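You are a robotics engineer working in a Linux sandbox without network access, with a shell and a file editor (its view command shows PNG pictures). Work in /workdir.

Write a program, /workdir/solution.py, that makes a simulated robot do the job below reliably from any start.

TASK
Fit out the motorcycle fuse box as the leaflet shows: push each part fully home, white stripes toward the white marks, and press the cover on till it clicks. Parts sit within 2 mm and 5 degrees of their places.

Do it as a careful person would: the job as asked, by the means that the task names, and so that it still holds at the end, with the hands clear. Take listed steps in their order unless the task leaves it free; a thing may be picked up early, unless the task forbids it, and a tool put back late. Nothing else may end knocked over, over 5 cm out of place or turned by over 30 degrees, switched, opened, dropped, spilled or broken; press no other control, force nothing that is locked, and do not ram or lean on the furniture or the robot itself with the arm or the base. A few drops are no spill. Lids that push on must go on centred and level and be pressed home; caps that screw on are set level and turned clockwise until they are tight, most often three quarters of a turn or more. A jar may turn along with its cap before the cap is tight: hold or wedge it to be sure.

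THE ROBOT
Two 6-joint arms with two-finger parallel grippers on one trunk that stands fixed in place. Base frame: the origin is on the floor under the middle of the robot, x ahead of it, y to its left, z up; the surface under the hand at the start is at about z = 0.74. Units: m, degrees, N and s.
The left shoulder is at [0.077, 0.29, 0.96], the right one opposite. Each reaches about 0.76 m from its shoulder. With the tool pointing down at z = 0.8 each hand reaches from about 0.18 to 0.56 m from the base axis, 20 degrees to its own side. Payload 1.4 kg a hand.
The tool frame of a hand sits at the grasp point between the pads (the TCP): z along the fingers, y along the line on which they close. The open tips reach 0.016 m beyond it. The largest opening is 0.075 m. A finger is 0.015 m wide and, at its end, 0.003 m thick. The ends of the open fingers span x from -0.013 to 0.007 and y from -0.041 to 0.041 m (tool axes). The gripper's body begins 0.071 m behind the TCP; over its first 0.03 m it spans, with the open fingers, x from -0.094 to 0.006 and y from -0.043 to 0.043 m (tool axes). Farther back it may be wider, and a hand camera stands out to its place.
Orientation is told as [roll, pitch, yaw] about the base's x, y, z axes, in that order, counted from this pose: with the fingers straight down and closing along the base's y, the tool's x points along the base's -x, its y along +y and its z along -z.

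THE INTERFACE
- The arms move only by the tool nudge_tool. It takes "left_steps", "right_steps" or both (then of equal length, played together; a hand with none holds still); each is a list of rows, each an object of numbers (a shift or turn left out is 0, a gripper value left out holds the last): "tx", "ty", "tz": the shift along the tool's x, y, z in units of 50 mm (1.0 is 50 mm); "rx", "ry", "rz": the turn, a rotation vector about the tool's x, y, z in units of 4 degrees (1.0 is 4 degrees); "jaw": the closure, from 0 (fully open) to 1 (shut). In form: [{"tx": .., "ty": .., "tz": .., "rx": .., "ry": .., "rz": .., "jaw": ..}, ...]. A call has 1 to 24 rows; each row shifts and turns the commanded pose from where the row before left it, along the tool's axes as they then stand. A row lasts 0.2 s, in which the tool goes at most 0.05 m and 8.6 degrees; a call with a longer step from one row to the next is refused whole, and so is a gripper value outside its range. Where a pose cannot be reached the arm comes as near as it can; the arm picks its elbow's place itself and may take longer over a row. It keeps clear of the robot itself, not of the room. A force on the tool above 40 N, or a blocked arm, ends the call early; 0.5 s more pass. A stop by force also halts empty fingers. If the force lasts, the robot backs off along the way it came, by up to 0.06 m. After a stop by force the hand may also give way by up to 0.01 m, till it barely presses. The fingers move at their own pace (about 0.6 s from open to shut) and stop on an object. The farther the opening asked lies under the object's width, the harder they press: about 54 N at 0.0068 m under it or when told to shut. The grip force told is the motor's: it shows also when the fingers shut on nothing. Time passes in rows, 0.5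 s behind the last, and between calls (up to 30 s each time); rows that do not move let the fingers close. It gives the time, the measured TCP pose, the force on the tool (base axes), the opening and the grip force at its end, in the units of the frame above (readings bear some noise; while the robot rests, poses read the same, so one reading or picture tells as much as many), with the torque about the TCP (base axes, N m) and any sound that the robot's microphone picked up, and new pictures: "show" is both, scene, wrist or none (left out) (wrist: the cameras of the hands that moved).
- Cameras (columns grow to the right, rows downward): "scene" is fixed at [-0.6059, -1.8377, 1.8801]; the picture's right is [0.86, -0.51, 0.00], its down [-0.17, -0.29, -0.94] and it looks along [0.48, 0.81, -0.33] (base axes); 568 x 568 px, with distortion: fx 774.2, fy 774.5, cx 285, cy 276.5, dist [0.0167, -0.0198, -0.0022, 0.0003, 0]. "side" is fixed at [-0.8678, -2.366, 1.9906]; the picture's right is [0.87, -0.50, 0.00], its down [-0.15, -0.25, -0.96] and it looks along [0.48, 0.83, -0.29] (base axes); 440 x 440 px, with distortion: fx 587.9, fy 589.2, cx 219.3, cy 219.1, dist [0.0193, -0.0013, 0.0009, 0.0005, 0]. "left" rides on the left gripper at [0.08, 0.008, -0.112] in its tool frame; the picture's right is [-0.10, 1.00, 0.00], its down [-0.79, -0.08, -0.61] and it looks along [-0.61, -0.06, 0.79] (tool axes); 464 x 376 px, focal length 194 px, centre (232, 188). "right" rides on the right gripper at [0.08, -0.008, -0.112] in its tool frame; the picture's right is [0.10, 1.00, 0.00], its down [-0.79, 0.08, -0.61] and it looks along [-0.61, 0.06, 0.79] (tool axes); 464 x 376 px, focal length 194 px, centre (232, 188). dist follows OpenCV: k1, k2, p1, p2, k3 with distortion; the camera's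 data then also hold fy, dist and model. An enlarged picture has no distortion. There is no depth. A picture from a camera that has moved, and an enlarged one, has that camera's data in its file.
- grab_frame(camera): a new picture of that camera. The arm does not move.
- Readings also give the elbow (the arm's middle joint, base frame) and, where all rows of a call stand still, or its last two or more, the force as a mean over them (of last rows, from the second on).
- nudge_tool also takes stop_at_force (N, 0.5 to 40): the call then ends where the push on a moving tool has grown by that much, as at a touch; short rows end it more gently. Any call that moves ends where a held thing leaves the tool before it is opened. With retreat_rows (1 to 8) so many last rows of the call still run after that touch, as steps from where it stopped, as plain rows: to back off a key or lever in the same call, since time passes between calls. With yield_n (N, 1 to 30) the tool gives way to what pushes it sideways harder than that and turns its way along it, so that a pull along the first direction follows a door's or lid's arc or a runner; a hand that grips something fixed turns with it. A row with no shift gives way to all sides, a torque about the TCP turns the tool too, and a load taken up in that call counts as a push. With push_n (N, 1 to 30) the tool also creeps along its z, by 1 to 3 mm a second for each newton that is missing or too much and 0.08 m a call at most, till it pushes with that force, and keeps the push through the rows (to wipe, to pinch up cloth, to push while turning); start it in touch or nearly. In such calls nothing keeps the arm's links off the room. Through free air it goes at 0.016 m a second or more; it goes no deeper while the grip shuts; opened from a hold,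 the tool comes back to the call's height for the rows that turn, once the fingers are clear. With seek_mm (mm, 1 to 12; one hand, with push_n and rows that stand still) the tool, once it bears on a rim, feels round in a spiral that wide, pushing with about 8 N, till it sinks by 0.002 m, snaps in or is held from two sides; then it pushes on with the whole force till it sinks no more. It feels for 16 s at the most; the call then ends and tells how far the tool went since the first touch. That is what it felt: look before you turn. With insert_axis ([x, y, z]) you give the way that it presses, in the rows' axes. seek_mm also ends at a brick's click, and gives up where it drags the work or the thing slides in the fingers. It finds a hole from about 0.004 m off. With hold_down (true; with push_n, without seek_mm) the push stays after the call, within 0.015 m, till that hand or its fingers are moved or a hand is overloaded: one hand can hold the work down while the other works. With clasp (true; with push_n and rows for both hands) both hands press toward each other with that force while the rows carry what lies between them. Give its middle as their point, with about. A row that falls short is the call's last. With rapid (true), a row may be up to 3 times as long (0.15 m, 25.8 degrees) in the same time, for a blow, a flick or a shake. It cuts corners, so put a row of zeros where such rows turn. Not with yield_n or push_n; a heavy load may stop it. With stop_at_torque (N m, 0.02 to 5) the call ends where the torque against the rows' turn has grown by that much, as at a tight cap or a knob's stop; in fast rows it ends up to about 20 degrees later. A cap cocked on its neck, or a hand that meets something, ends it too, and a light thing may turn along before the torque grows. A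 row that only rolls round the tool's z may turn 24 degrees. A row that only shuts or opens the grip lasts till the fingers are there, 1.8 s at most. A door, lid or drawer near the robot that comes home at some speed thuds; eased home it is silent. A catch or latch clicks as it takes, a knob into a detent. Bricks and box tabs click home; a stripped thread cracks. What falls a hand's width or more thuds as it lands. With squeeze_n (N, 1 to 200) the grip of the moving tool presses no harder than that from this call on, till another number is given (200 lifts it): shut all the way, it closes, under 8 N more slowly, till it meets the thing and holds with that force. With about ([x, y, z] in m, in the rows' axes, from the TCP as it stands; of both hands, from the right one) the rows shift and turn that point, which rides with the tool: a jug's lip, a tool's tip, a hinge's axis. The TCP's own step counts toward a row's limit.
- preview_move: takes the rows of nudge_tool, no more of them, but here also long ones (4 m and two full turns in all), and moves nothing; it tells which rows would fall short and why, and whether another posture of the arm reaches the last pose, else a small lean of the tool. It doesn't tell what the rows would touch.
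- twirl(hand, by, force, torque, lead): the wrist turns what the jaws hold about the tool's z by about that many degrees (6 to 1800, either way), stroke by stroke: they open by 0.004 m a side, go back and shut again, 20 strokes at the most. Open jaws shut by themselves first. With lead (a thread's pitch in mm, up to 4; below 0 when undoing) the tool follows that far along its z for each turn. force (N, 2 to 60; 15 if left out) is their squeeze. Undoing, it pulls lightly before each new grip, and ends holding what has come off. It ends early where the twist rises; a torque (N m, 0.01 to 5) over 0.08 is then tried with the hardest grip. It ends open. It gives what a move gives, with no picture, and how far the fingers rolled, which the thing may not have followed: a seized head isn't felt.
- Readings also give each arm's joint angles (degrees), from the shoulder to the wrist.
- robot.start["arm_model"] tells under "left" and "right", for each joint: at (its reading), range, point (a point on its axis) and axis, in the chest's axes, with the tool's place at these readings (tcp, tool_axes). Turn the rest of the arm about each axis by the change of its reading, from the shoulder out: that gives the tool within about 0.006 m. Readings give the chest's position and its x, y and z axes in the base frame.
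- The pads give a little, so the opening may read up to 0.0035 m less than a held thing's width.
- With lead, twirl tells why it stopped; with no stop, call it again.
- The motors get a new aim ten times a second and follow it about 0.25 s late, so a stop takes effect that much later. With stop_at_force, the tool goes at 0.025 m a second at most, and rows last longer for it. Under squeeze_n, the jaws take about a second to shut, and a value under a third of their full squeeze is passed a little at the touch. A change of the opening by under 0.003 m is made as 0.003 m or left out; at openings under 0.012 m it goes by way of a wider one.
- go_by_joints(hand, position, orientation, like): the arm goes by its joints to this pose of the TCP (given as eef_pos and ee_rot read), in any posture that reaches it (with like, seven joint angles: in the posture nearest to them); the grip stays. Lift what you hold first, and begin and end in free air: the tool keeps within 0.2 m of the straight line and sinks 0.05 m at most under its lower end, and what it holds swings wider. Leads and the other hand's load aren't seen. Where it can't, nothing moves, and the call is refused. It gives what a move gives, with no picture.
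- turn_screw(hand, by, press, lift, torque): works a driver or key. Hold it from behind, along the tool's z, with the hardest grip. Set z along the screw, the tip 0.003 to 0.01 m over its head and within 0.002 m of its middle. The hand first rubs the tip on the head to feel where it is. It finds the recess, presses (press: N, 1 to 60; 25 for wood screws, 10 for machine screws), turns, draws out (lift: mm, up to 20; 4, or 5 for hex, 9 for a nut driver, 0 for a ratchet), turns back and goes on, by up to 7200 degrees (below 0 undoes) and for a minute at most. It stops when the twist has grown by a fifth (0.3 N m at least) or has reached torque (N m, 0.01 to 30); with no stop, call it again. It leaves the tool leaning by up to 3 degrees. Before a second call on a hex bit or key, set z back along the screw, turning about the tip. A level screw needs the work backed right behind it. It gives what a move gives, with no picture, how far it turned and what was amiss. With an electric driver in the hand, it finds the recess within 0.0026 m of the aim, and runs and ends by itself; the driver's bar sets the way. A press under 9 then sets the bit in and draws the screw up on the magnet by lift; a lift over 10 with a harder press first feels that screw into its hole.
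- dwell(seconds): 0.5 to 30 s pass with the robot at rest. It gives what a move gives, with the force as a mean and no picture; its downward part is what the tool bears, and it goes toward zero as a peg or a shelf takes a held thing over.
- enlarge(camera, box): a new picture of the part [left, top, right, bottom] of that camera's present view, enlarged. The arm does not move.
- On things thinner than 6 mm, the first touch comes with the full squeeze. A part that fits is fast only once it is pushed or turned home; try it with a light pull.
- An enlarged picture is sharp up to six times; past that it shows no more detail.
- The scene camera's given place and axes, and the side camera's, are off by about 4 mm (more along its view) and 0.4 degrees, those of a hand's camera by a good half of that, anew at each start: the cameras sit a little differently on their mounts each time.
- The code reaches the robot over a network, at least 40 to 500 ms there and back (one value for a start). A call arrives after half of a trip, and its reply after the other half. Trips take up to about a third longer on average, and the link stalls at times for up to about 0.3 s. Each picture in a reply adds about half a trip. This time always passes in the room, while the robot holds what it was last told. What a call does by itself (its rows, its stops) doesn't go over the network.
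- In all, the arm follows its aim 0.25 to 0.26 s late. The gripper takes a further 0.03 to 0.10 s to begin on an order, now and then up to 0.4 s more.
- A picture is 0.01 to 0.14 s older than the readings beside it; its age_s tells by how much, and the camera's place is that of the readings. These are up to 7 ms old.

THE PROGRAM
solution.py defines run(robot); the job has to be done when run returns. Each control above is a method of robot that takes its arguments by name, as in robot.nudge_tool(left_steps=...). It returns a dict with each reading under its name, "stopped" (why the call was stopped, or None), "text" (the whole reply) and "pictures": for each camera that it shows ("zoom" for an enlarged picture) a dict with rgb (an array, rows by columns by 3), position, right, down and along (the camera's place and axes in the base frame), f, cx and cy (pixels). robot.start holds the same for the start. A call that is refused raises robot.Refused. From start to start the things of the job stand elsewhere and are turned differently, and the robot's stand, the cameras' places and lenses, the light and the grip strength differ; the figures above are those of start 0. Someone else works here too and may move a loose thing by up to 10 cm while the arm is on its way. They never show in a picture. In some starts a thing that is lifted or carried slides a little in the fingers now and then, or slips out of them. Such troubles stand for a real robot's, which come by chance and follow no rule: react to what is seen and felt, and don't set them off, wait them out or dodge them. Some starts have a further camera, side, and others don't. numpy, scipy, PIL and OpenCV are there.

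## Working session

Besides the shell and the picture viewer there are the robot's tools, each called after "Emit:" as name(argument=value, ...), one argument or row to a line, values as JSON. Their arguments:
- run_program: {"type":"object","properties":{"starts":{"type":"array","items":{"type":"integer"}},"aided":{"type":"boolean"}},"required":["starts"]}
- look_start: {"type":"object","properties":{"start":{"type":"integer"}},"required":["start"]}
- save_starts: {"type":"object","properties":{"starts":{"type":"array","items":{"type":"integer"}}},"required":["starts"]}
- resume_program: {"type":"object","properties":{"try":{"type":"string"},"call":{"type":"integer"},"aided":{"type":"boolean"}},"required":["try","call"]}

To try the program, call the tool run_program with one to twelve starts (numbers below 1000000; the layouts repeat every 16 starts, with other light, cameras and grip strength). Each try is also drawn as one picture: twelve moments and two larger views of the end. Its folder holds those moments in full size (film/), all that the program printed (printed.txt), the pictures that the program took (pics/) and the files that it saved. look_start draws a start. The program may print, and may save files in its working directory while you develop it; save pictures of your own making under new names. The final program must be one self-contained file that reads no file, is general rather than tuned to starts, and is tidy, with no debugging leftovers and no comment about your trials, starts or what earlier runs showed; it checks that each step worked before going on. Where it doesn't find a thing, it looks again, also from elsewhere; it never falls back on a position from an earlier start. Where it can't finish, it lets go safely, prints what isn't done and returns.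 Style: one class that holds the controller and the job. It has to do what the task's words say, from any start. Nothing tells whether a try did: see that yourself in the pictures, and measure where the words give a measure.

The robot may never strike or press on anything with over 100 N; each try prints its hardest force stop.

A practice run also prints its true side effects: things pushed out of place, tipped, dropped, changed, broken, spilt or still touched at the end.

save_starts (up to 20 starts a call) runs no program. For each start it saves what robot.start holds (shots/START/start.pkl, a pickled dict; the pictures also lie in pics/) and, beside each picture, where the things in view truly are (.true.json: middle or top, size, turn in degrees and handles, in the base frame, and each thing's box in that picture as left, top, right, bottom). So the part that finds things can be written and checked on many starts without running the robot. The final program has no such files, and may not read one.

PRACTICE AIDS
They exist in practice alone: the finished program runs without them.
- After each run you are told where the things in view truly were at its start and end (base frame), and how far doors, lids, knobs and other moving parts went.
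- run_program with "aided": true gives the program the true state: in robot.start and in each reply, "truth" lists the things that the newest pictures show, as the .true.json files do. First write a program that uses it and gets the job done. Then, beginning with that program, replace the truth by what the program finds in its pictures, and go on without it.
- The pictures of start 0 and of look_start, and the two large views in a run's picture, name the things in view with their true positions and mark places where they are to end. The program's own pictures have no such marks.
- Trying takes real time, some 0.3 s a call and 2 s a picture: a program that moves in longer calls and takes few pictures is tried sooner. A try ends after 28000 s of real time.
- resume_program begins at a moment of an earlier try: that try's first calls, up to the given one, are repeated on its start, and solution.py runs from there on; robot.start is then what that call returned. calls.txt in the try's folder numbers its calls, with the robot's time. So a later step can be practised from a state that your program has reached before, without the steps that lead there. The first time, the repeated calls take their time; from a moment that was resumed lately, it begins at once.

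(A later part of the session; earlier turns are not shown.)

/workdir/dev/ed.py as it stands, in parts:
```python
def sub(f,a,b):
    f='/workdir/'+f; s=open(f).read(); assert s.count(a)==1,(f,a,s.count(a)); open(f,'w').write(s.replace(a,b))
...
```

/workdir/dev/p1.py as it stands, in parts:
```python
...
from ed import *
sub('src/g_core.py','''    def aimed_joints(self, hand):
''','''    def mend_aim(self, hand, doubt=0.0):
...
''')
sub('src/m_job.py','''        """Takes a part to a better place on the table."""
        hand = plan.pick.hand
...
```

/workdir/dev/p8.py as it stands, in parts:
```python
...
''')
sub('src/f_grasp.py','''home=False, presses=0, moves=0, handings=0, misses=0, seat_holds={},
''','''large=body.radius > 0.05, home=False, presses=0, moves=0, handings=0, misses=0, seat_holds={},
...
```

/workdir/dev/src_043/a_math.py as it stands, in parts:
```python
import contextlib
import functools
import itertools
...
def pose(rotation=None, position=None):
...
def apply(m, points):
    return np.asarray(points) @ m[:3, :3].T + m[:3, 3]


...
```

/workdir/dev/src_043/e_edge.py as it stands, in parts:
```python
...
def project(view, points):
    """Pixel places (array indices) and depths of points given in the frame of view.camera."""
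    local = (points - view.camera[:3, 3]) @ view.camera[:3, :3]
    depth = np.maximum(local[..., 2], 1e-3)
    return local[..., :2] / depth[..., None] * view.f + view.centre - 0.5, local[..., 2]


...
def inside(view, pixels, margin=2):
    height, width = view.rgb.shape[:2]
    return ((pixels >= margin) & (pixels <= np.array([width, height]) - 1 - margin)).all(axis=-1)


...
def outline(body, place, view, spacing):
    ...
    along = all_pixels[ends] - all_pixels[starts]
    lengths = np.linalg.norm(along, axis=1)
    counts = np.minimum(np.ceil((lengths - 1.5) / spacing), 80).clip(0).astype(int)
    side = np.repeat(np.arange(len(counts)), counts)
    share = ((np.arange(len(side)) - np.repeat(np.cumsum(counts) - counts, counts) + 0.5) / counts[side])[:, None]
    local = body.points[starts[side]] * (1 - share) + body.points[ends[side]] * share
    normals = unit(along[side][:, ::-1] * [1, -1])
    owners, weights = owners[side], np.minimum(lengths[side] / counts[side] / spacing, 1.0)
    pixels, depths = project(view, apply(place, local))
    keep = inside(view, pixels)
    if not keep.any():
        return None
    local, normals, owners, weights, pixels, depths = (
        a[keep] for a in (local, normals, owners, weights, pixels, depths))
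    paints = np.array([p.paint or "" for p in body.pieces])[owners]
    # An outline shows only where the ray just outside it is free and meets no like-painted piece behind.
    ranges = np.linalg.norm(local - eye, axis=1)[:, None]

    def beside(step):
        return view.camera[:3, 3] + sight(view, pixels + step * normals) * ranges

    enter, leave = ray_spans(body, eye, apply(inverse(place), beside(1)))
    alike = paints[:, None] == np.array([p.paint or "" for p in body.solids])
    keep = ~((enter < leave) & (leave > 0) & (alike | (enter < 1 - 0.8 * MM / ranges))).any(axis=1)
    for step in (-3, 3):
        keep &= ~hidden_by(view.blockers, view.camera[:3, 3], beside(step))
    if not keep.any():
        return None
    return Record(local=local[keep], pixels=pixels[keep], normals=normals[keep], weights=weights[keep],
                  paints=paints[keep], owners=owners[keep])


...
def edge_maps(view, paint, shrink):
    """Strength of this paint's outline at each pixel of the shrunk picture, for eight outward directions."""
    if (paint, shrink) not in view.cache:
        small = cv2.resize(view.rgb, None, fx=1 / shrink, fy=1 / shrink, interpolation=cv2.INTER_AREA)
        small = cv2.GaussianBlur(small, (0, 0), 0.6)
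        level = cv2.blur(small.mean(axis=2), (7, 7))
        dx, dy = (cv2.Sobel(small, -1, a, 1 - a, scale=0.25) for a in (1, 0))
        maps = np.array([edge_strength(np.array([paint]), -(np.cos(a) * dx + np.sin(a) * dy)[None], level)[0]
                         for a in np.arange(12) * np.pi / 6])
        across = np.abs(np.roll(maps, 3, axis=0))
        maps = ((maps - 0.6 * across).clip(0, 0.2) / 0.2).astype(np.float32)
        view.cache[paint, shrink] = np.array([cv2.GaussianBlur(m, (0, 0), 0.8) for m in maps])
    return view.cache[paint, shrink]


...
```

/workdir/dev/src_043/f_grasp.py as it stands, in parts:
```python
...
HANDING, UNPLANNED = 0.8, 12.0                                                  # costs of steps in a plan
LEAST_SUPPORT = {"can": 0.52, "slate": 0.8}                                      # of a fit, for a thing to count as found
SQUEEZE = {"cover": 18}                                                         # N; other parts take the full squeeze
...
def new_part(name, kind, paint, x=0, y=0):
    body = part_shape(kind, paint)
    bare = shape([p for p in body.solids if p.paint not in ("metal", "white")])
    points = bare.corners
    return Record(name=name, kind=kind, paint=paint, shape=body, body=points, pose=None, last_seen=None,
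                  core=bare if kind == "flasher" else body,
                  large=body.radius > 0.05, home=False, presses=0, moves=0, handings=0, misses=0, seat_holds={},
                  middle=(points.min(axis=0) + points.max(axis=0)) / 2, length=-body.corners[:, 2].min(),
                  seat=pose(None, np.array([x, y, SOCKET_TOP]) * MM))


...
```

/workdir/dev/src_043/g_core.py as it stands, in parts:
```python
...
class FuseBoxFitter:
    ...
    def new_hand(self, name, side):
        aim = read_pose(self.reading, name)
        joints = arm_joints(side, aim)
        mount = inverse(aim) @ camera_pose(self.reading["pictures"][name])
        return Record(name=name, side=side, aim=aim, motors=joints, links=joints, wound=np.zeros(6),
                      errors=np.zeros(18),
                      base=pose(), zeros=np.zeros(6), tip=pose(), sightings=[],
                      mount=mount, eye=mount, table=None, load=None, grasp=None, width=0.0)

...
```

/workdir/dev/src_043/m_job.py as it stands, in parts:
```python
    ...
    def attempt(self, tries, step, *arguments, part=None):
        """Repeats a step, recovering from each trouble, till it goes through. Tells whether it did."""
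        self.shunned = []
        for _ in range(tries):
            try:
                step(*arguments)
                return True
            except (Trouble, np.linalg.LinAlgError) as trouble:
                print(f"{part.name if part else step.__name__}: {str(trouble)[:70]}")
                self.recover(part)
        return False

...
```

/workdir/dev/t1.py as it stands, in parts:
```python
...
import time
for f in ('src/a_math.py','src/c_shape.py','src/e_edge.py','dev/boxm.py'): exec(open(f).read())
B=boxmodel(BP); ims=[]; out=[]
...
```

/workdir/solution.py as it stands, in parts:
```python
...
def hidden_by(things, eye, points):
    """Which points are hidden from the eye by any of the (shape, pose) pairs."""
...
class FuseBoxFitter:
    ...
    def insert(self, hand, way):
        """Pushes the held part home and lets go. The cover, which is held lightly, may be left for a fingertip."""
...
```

```bash
cd /workdir; cat src/b_arm.py src/i_plan.py; sed -n 149,153p src/j_survey.py
```

```text
# ---------------------------------------------------------------- the arms

SIDES = {"left": 1, "right": -1}
LIMITS = np.array([[-148, -88, -58, -88, -88, -118], [148, 118, 85, 88, 88, 118]]) * DEG
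LINKS = [((0, 0, 0), EZ), ((0.02, 0, 0), EY), ((0, 0, 0.264), EY), ((0.245, 0, 0.06), EY),
         ((0.074, 0, 0), EZ), ((0, 0, 0), EX)]
FLANGE = pose(np.array([[0, 0, 1], [0, 1, 0], [-1, 0, 0]]), (0.1663, 0, -0.044))
FINGERS_DOWN = np.diag([-1.0, 1.0, -1.0])
PARKED = np.array([35, 5, 5, 70, 0, 0]) * DEG
STOPS = LIMITS + np.array([[-1.7, -1.7, -14, -1.7, -1.7, -1.7], [1.7] * 6]) * DEG
SLACK = np.array([0.16, 0.35, 0.12, 0.58, 0.56, 0.54]) * DEG        # how far a link trails its command
GIVE = np.array([0.28, 0.2, 0.2, 1.5, 4.5, 3.0]) * DEG              # how far a link yields to 1 N m
PLAY = np.array([0.13, 0.08, 0.02, 0.05, 0.05, 0.05]) * DEG         # how far a link trails its motor

# How large an arm's errors may be: the shift and turn of its base, its joints' zeros, the shift and turn of its tool.
ARM_DOUBTS = np.r_[np.full(3, 25 * MM), np.array([0.15, 0.15, 0.1, 3, 0.8, 0.8, 3, 2, 2]) * DEG,
                   np.full(3, 1.5 * MM), np.full(3, 0.25 * DEG)]


def shoulder(side):
    return np.array([0.06, 0.3 * side, 0.96])


def arm_chain(side, joints):
    """The tool's pose, and a point and the direction of each joint's axis."""
    rotation, point, points, axes = np.eye(3), shoulder(side), [], []
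    for (offset, axis), angle in zip(LINKS, joints):
        point = point + rotation @ offset
        points.append(point)
        axes.append(rotation @ axis)
        rotation = rotation @ turn(axis * angle)
    return pose(rotation, point) @ FLANGE, np.array(points), np.array(axes)


def arm_pose(side, joints):
    return arm_chain(side, joints)[0]


def arm_joints(side, poses):
    """Joint angles, elbow up, for one tool pose or a stack of them; not-a-number where the arm is too short."""
    x, y, z, place = (np.moveaxis(poses[..., :3, k], -1, 0) for k in range(4))
    wrist = ((place - 0.1663 * z - 0.044 * x).T - shoulder(side)).T
    swing = np.arctan2(wrist[1], wrist[0])
    cos, sin = np.cos(swing), np.sin(swing)
    pitch = np.arctan2(-z[2], cos * z[0] + sin * z[1])
    yaw = np.arcsin(np.clip(cos * z[1] - sin * z[0], -1, 1))
    normal = np.array([cos * np.sin(pitch), sin * np.sin(pitch), np.cos(pitch)])
    roll = np.arctan2((normal * y).sum(axis=0), -(normal * x).sum(axis=0))
    out = np.hypot(wrist[0], wrist[1]) - 0.02 - 0.074 * np.cos(pitch)
    up = wrist[2] + 0.074 * np.sin(pitch)
    upper, fore = 0.264, np.hypot(0.245, 0.06)
    bend = (out ** 2 + up ** 2 - upper ** 2 - fore ** 2) / (2 * upper * fore)
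    bend = np.where(np.abs(bend) <= 1, np.arccos(np.clip(bend, -1, 1)), np.nan)
    lean = np.arctan2(out, up) - np.arctan2(fore * np.sin(bend), upper + fore * np.cos(bend))
    elbow = bend - np.arctan2(0.245, 0.06)
    return np.stack([swing, lean, elbow, pitch - lean - elbow, yaw, roll], axis=-1)


def read_pose(reading, name):
    angles = Rotation.from_euler("xyz", reading[name + "_ee_rot"], degrees=True)
    return pose(angles.as_matrix() @ FINGERS_DOWN, reading[name + "_eef_pos"])


def camera_pose(picture):
    axes = np.array([picture["right"], picture["down"], picture["along"]]).T
    return pose(Rotation.from_matrix(axes).as_matrix(), picture["position"])


def rows_between(a, b):
    """The row of nudge_tool that takes the commanded pose from a to b."""
    step = inverse(a) @ b
    values = np.r_[step[:3, 3] / 0.05, turn_of(step) / (4 * DEG)]
    return dict(zip(("tx", "ty", "tz", "rx", "ry", "rz"), map(float, values)))


def jaw_for(opening):
    return float(np.clip(1 - opening / 0.075, 0, 1))

    # ------------------------------------------------------------ planning

    def strain(self, hand, poses):
        """A cost that grows near the joints' limits and near postures that failed, and is infinite out of reach."""
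        spare = self.spare(hand, poses)
        cost = (1 - spare / (20 * DEG)).clip(0) ** 2
        for own, links in self.shunned:
            if own is hand and np.isfinite(links).all():
                cost = cost + np.exp(-(((self.links_for(hand, poses) - links) / (20 * DEG)) ** 2).sum(axis=-1))
        return np.where(spare > 2 * DEG, cost, np.inf)

    def access(self, hand, place, width, things):
        """The cost of coming down on a tool pose from above, and the opening that there is room for."""
        strain = self.strain(hand, np.array([place, shifted(place, RISE * EZ)])).max()
        if np.isfinite(strain):
            for extra, cost in ((14, 0), (9, 0.3), (5, 1.0)):
                opening = min(width + extra * MM, 0.075)
                gap = self.clearance(hand, place, things, opening)
                if gap > 0.2 * MM:
                    cramp = max(0, 1 - self.clearance(hand, place, [TRUNK], opening) / 0.025)
                    return strain + cost + 2 * cramp, opening
        return np.inf, None

    def pick_access(self, hand, part, place, hold, things):
        """Like access, for a hold on a part at this pose, and dearer where the camera will not see the part."""
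        cost, opening = self.access(hand, place @ hold.pose, hold.width, things)
        if np.isfinite(cost):
            eye, middle = (place @ hold.pose @ hand.eye)[:3, 3], apply(place, part.middle[None])
            cost += sum(0.7 * hidden_by(things, eye + rise * EZ, middle)[0] for rise in (RISE, NEAR))
        return cost, opening

    def seat_cost(self, part, hold):
        """How ill a hold suits pushing a part in."""
        if hold.pose[2, 2] > -0.45 or abs(hold.pose[2, 1]) > 0.3 or hold.area < 4:
            return np.inf
        off_centre = abs(hold.spot @ np.cross(hold.pose[:3, 1], EZ)) / (0.1 if part.kind == "cover" else 0.012)
        lean, sideways = np.arccos(min(1, -hold.pose[2, 2])) / (50 * DEG), abs(hold.pose[1, 2])
        return 40 / hold.area + lean ** 3 + 6 * sideways ** 2 + off_centre

    def seating(self, hand, part, hold):
        """The cheapest way to put a part home with this hold."""
        if hand.name not in hold.seating:
            best, grip = Record(cost=np.inf, take=None), self.seat_cost(part, hold)
            for seat in seats_of(part) if np.isfinite(grip) else ():
                place, things = self.box.pose @ seat @ hold.pose, self.things(part, *self.hands) + self.furniture
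                cost, opening = self.access(hand, place, hold.width, things)
                gap = self.clearance(hand, place, things, hold.width) if grip + cost < best.cost else 0
                cost += grip + (part.kind == "cover") * max(0, 2 - gap / (2 * MM))
                if cost < best.cost and gap > MM:
                    best = Record(cost=cost, take=None, seat=self.box.pose @ seat, opening=opening)
            hold.seating[hand.name] = best
        return hold.seating[hand.name]

    def seat_holds(self, hand, part):
        """The holds with which a hand reaches a part's seat, with their least costs, the cheapest first."""
        if not part.seat_holds:
            angles = {"flasher": range(0, 180, 20), "cover": (0,)}.get(part.kind, (0, 90))
            found = holds(part, [turn(a * DEG * EZ) @ EX for a in angles], (EZ, 1.5 * MM), -EZ, range(-56, 57, 7))
            poses, grips = np.array([hold.pose for hold in found]), [self.seat_cost(part, hold) for hold in found]
            for own in self.hands:
                costs = grips + np.min([self.strain(own, self.box.pose @ seat @ poses) for seat in seats_of(part)], axis=0)
                order = [k for k in np.argsort(costs)[:500] if np.isfinite(costs[k])]
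                marks = [apply(found[k].pose, finger_marks(found[k].width + 5 * MM)) for k in order]
                part.seat_holds[own.name] = Record(costs=costs[order], holds=[found[k] for k in order],
                                                   marks=np.array(marks, np.float32).reshape(-1, *finger_marks(0).shape))
        return part.seat_holds[hand.name]

    def finger_gap(self, giver, give, take):
        """How near the hands come to each other while a part changes from one hold to the other."""
        taker, least = self.other(giver), 1.0
        for loose_give, back_give, loose_take, back_take in (
                (0, 0, 0, 0), (0, 0, 10, 0), (8, 0, 0, 0), (0, 0, 10, 14), (8, 14, 0, 0), (0, 0, 10, 30), (8, 30, 0, 0)):
            gap = gaps(self.gripper(giver, give.width + loose_give * MM), drawn_back(give.pose, back_give * MM),
                       self.gripper(taker, take.width + loose_take * MM), drawn_back(take.pose, back_take * MM))
            least = min(least, (gap - HAND_MARGINS - HAND_MARGINS[:, None]).min())
            if least < MM:
                break
        return least

    def meeting(self, giver, part, give, take):
        """A pose of the part in free air at which both hands reach it with these holds, and its cost."""
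        taker = self.other(giver)
        spots = np.array(list(itertools.product((0.36, 0.43), (-0.1, 0, 0.1), (TABLE + 0.09, TABLE + 0.15))))
        places = np.tile(np.eye(4), (len(spots) * len(TURNS), 1, 1))
        places[:, :3, :3], places[:, :3, 3] = np.tile(TURNS, (len(spots), 1, 1)), np.repeat(spots, len(TURNS), axis=0)
        costs = 4 * (places[:, 2, 3] - TABLE - 0.09)
        for hand, hold in ((giver, give), (taker, take)):
            for back in (0, RISE):
                costs = costs + self.strain(hand, places @ drawn_back(hold.pose, back)) / 2
                places, costs = places[np.isfinite(costs)], costs[np.isfinite(costs)]
            sights = places[:, :3, :3] @ unit(part.shape.middle - (hold.pose @ hand.eye)[:3, 3])
            costs = costs + 0.25 * (1 + sights[:, 2])
        things = self.things(part, *self.hands) + self.furniture + [LOW_AIR]
        for k in np.argsort(costs)[:25]:
            tools = places[k] @ give.pose, places[k] @ take.pose
            if (self.arms_apart(giver, self.links_for(giver, tools[0]), self.links_for(taker, tools[1])) > 0.01
                    and all(self.clearance(hand, tool, things, 0.075) > 12 * MM
                            for hand, tool in zip((giver, taker), tools))):
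                return places[k], costs[k]
        return None, np.inf

    def onward(self, hand, part, hold):
        """The cheapest way home for a part held like this: straight on, or by way of the other hand."""
        if hand.name not in hold.onward:
            taker, best, searches = self.other(hand), self.seating(hand, part, hold), 0
            takes, fingers = self.seat_holds(taker, part), self.gripper(hand, hold.width)
            count = np.searchsorted(takes.costs, best.cost - HANDING - 0.2) if part.kind != "cover" else 0
            ends = fingers.first_planes
            planes = (fingers.planes[:ends[4]] @ inverse(hold.pose)).astype(np.float32)
            near = np.maximum.reduceat(takes.marks[:count] @ planes[:, :3].T + planes[:, 3], ends[:4], axis=2)
            near = near.min(axis=(1, 2), initial=1.0)
            bounds = takes.costs[:count] + handing_cost(near)
            for k in np.argsort(bounds):
                if bounds[k] + 0.3 >= best.cost or searches == 3:
                    break
                take = takes.holds[k]
                cost = self.seating(taker, part, take).cost
                if cost + HANDING + 0.3 >= best.cost:
                    continue
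                cost += handing_cost(self.finger_gap(hand, hold, take))
                if cost + 0.3 < best.cost:
                    place, extra = self.meeting(hand, part, hold, take)
                    searches += 1
                    if cost + extra < best.cost:
                        best = Record(cost=cost + extra, take=take, meeting=place)
            hold.onward[hand.name] = best
        return hold.onward[hand.name]

    def least_onward(self, hand, part, hold):
        """About the least that the way home can cost, known without working it out."""
        if hand.name in hold.onward:
            return hold.onward[hand.name].cost
        handed = HANDING + 0.7 + self.seat_holds(self.other(hand), part).costs.min(initial=np.inf)
        return min(self.seat_cost(part, hold) + 0.1, handed)

    def table_holds(self, part, askew=False):
        """Holds for a part as it lies, with their costs. Those askew, on its corners or blades, only serve to move it."""
        up = part.pose[2, :3]
        closings = [axis for axis in (EX, EZ if part.kind == "cover" else EY) if abs(axis @ up) < 0.72]
        if part.kind == "flasher":
            closings = [unit(np.cross(up, EZ))] if abs(up[2]) < 0.7 else [
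                turn(a * DEG * EZ) @ EX for a in range(0, 180, 30)]
        square = min(closings, key=lambda axis: abs(axis @ up))
        if askew:
            closings = [turn(up * a * DEG) @ square for a in range(-80, 91, 10) if a and part.kind != "cover"]
        tilts = [way * tilt for tilt in (7, 14, 21, 28, 35, 39, 43, 47, 51, 55, 60) for way in (1, -1)] + [0]
        found = []
        for hold in holds(part, closings, (up, (part.shape.corners @ up).min() + 0.5 * MM), -up, tilts):
            hold.askew, along = askew, hold.pose[:3, 1] @ square
            wedge = 2 * abs(along) * np.sqrt(abs(1 - along ** 2)) * overhang(part, hold) if askew else 0
            if hold.width < 0.069 and wedge < 12 * MM:
                lean = np.arccos(np.clip(-hold.pose[:3, 2] @ up, -1, 1))
                found.append((20 / hold.area + np.linalg.norm(hold.spot) / (4 * part.shape.radius)
                              + (lean / (60 * DEG)) ** 2 + 0.5 * askew + wedge / (5 * MM), hold))
        return found

    def picks(self, place, found):
        """The (cost, hand, hold) that are in reach for a part at this pose, the cheapest first."""
        picks = []
        for hand in self.hands if found else ():
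            strains = self.strain(hand, place @ np.array([hold.pose for _, hold in found]))
            picks += [(cost, strain, hand, hold) for (cost, hold), strain in zip(found, strains) if np.isfinite(strain)]
        return [(cost, hand, hold) for cost, _, hand, hold in sorted(picks, key=lambda p: p[0] + p[1])]

    def best_pick(self, part, place, found, limit=np.inf):
        """The cheapest of these holds with which a part at this pose gets home."""
        things, best = self.things(part, *self.hands) + self.furniture, None
        for cost, hand, hold in self.picks(place, found):
            least = cost + self.least_onward(hand, part, hold)
            if least < limit:
                extra, opening = self.pick_access(hand, part, place, hold, things)
                if least + extra < limit and cost + extra + self.onward(hand, part, hold).cost < limit:
                    limit = cost + extra + self.onward(hand, part, hold).cost
                    best = Record(cost=limit, hand=hand, hold=hold, opening=opening)
        return best

    def free_places(self, part, up):
        """Poses in which a part can be laid on the free table in front of the robot, and what each costs."""
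        things = self.things(part, *self.hands) + self.furniture[2:]
        reach = round(part.shape.radius / MM)
        yard = shape([drum([(reach, 0), (reach, 30)], sides=8)])
        spots = [(room(yard, pose(None, (x, y, TABLE)), things).min(), x, y)
                 for x in np.arange(0.3, 0.5, 0.03) for y in np.arange(-0.33, 0.34, 0.03)]
        spots = [(max(0, 1 - gap / 0.05) + 1.5 * abs(y) + 3 * abs(x - 0.37), x, y) for gap, x, y in spots if gap > 0.008]
        spots = sorted(spots)[:40]
        turned = [resting(part, up, yaw) for yaw in np.arange(24) * 15 * DEG]
        return (np.array([shifted(place, (x, y, TABLE)) for _, x, y in spots for place in turned]),
                np.repeat([cost for cost, _, _ in spots], len(turned)))

    def first_picks(self, part, place, found, count=8):
        """Some unlike ways to get hold of a part at this pose, whatever comes next."""
        things, firsts = self.things(part, *self.hands) + self.furniture, []
        for cost, hand, hold in self.picks(place, found):
            if all(hand is not f.hand or apart(f.hold.pose, hold.pose)[1] > 25 * DEG for f in firsts):
                extra, opening = self.pick_access(hand, part, place, hold, things)
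                if np.isfinite(extra):
                    firsts.append(Record(cost=cost + extra, hand=hand, hold=hold, opening=opening))
            if len(firsts) == count:
                break
        return firsts

    def best_move(self, part, firsts, found):
        """Of these picks the one, and the place to lay the part flat if any, from which it gets home most cheaply."""
        if not firsts:
            return None
        places, costs = self.free_places(part, stable_up(part, part.pose))
        things = self.things(part, *self.hands) + self.furniture
        values, limit = np.full(len(places), UNPLANNED), np.inf
        for cost, hold in sorted(found, key=lambda f: f[0]):
            for hand in self.hands:
                if cost + self.least_onward(hand, part, hold) < limit:
                    strains = self.strain(hand, places @ hold.pose)
                    if np.isfinite(self.access(hand, places[strains.argmin()] @ hold.pose, hold.width, [BENCH])[0]):
                        totals = cost + self.onward(hand, part, hold).cost + strains
                        values, limit = np.minimum(values, totals), min(limit, totals.min() + 0.3)
        totals = np.array([first.cost + self.strain(first.hand, places @ first.hold.pose) for first in firsts])
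        totals = totals + 0.5 * costs + values
        best, tried = None, 0
        for i, k in zip(*np.unravel_index(np.argsort(totals, axis=None)[:400], totals.shape)):
            if not np.isfinite(totals[i, k]) or tried == 12 or (best and totals[i, k] + 0.1 > best.cost):
                break
            first = firsts[i]
            extra, opening = self.access(first.hand, places[k] @ first.hold.pose, first.hold.width, things)
            if np.isfinite(extra):
                then, tried = self.best_pick(part, places[k], found, values[k] + 1.5), tried + 1
                cost = first.cost + extra + 0.5 * costs[k] + (then.cost if then else UNPLANNED)
                if not best or cost < best.cost:
                    best = Record(cost=cost, pick=first, place=places[k], opening=opening)
        return best or Record(cost=2 * UNPLANNED, pick=min(firsts, key=lambda first: first.cost), place=None)

    def fingertip_poses(self, part, point):
        """Unlike (hand, tool pose) with which shut fingertips press down on a point of a part, the best first."""
        poses = TOUCHES.copy()
        poses[:, :3, 3] += point
        things, found = self.things(part, *self.hands) + self.furniture, []
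        for hand in self.hands:
            wrist = np.nan_to_num(self.links_for(hand, poses))[:, 4:]
            costs = (self.strain(hand, poses) + (np.arccos(-poses[:, 2, 2].clip(-1, 1)) / (45 * DEG)) ** 2
                     + np.abs(wrist) @ (1.5, 0.2))
            own = []
            for k in np.argsort(costs)[:min(300, np.isfinite(costs).sum())]:
                if (len(own) < 4 and all(apart(poses[k], place)[1] > 12 * DEG for _, _, place in own)
                        and self.clearance(hand, shifted(poses[k], -3 * MM * EZ), things, 0) > 0):
                    own.append((costs[k], hand, poses[k]))
            found += own
        return [(hand, place) for _, hand, place in sorted(found, key=lambda f: f[0])]

    def best_drag(self, part):
        """How to slide a part along the table with a fingertip, to where it can be picked up or is nearer."""
        found, best = self.table_holds(part) + self.table_holds(part, askew=True), None
        others = self.things(part, *self.hands) + self.furniture[2:]
        things, start = others + self.furniture[:2], room(part.shape, part.pose, others).min()
        top = np.r_[apply(part.pose, part.middle)[:2], apply(part.pose, part.body)[:, 2].max()]
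        touches = self.fingertip_poses(part, top)
        for length, way in itertools.product((0.03, 0.05, 0.08), range(60, 301, 15)):
            shift = length * turn(way * DEG * EZ) @ EX
            steps = np.linspace(0.2, 1.1, 6)[:, None] * shift
            free = [room(part.shape, shifted(part.pose, step), others).min() for step in steps]
            if min(free) < min(start - MM, 2 * MM):
                continue
            for hand, touch in touches:
                if all(self.spare(hand, shifted(touch, step)) > 0
                       and self.clearance(hand, shifted(touch, step), things, 0) > 0 for step in steps):
                    firsts = self.first_picks(part, shifted(part.pose, shift), found, 3)
                    distance = min(np.linalg.norm(top + shift - shoulder(side)) for side in SIDES.values())
                    cost = (sum(([first.cost for first in firsts] + [5] * 3)[:3]) + 10 * distance + 10 * length
                            + 3 * max(0, 1 - free[-1] / 0.02))
                    if not best or cost < best.cost:
                        best = Record(cost=cost, hand=hand, touch=touch, shift=shift)
                    break
        return best
                middle = apply(thing.pose, thing.middle)
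                pixel, depth = project(view, middle)
                if 0 < depth < 0.4 and inside(view, pixel, 12) and not hidden_by(view.blockers, view.camera[:3, 3], middle[None])[0]:
                    fit = self.refit(thing, thing.pose, view, belief(2, 2), 6 * MM)
                    if fit.support < 0.4 and not self.examine(thing, middle):
```

```bash
cd /workdir; cat > /tmp/p.py <<'E'
import sys; sys.path.insert(0,'dev')
from ed import *
sub('src/a_math.py','import contextlib\n','''"""Fits out the motorcycle fuse box.

The hand cameras find the box and the loose parts by fitting their shapes to the edges in the pictures, and the
sightings of the box teach the errors of each arm. In the leaflet's order each part is picked up, passed to the other
hand or laid down again until it is held upright, lined up over its socket by eye, and pushed until it snaps home.
The cover goes on last. A step that fails is met by freeing the hands, looking again and trying anew.
"""
import contextlib
''')
sub('src/e_edge.py','''    local, normals, owners, weights, pixels, depths = (
        a[keep] for a in (local, normals, owners, weights, pixels, depths))
    paints = np.array([p.paint or "" for p in body.pieces])[owners]
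''','''    local, normals, owners, weights, pixels = (a[keep] for a in (local, normals, owners, weights, pixels))
    paints = np.array([p.paint or "" for p in body.pieces])[owners]
''')
sub('src/e_edge.py','    pixels, depths = project(view, apply(place, local))\n','    pixels = project(view, apply(place, local))[0]\n')
sub('src/e_edge.py','''weights=weights[keep],
                  paints=paints[keep], owners=owners[keep])''','''weights=weights[keep], paints=paints[keep])''')
sub('src/e_edge.py','for eight outward directions','for twelve outward directions')
sub('src/e_edge.py','''    alike = paints[:, None] == np.array([p.paint or "" for p in body.solids])
    keep = ~((enter < leave) & (leave > 0) & (alike | (''','''    same = paints[:, None] == np.array([p.paint or "" for p in body.solids])
    keep = ~((enter < leave) & (leave > 0) & (same | (''')
sub('src/j_survey.py','''                if 0 < depth < 0.4 and inside(view, pixel, 12) and not hidden_by(view.blockers, view.camera[:3, 3], middle[None])[0]:
''','''                hidden = hidden_by(view.blockers, view.camera[:3, 3], middle[None])[0]
                if 0 < depth < 0.4 and inside(view, pixel, 12) and not hidden:
''')
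sub('src/m_job.py','''            except (Trouble, np.linalg.LinAlgError) as trouble:
                print(f"{part.name if part else step.__name__}: {str(trouble)[:70]}")
''','''            except (Trouble, ValueError, IndexError, cv2.error) as trouble:
                print(f"{part.name if part else step.__name__}: {str(trouble).partition(';')[0]}")
''')
sub('src/g_core.py','''                      errors=np.zeros(18),
                      base=pose(), zeros''','''                      errors=np.zeros(18), base=pose(), zeros''')
sub('src/f_grasp.py','''{"can": 0.52, "slate": 0.8}                                      #''','''{"can": 0.52, "slate": 0.8}                                     #''')
sub('src/f_grasp.py','''    return Record(name=name, kind=kind, paint=paint, shape=body, body=points, pose=None, last_seen=None,
                  core=bare if kind == "flasher" else body,
                  large=body.radius > 0.05, home=False, presses=0, moves=0, handings=0, misses=0, seat_holds={},
''','''    return Record(name=name, kind=kind, paint=paint, shape=body, core=bare if kind == "flasher" else body,
                  body=points, pose=None, last_seen=None, large=body.radius > 0.05,
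                  home=False, presses=0, moves=0, handings=0, misses=0, seat_holds={},
''')
E
python /tmp/p.py; ./mk; python -c "import solution"; awk 'length>130' solution.py | wc -l; grep -n "^class\|^def run" solution.py; OMP_NUM_THREADS=1 python dev/t66.py | grep -c True; md5sum solution.py
```

```text
0
800:class Trouble(Exception):
804:class FuseBoxFitter:
2250:def run(robot):
21
74d01bbaf3bbfe20c54368bf84f3a014  solution.py
```

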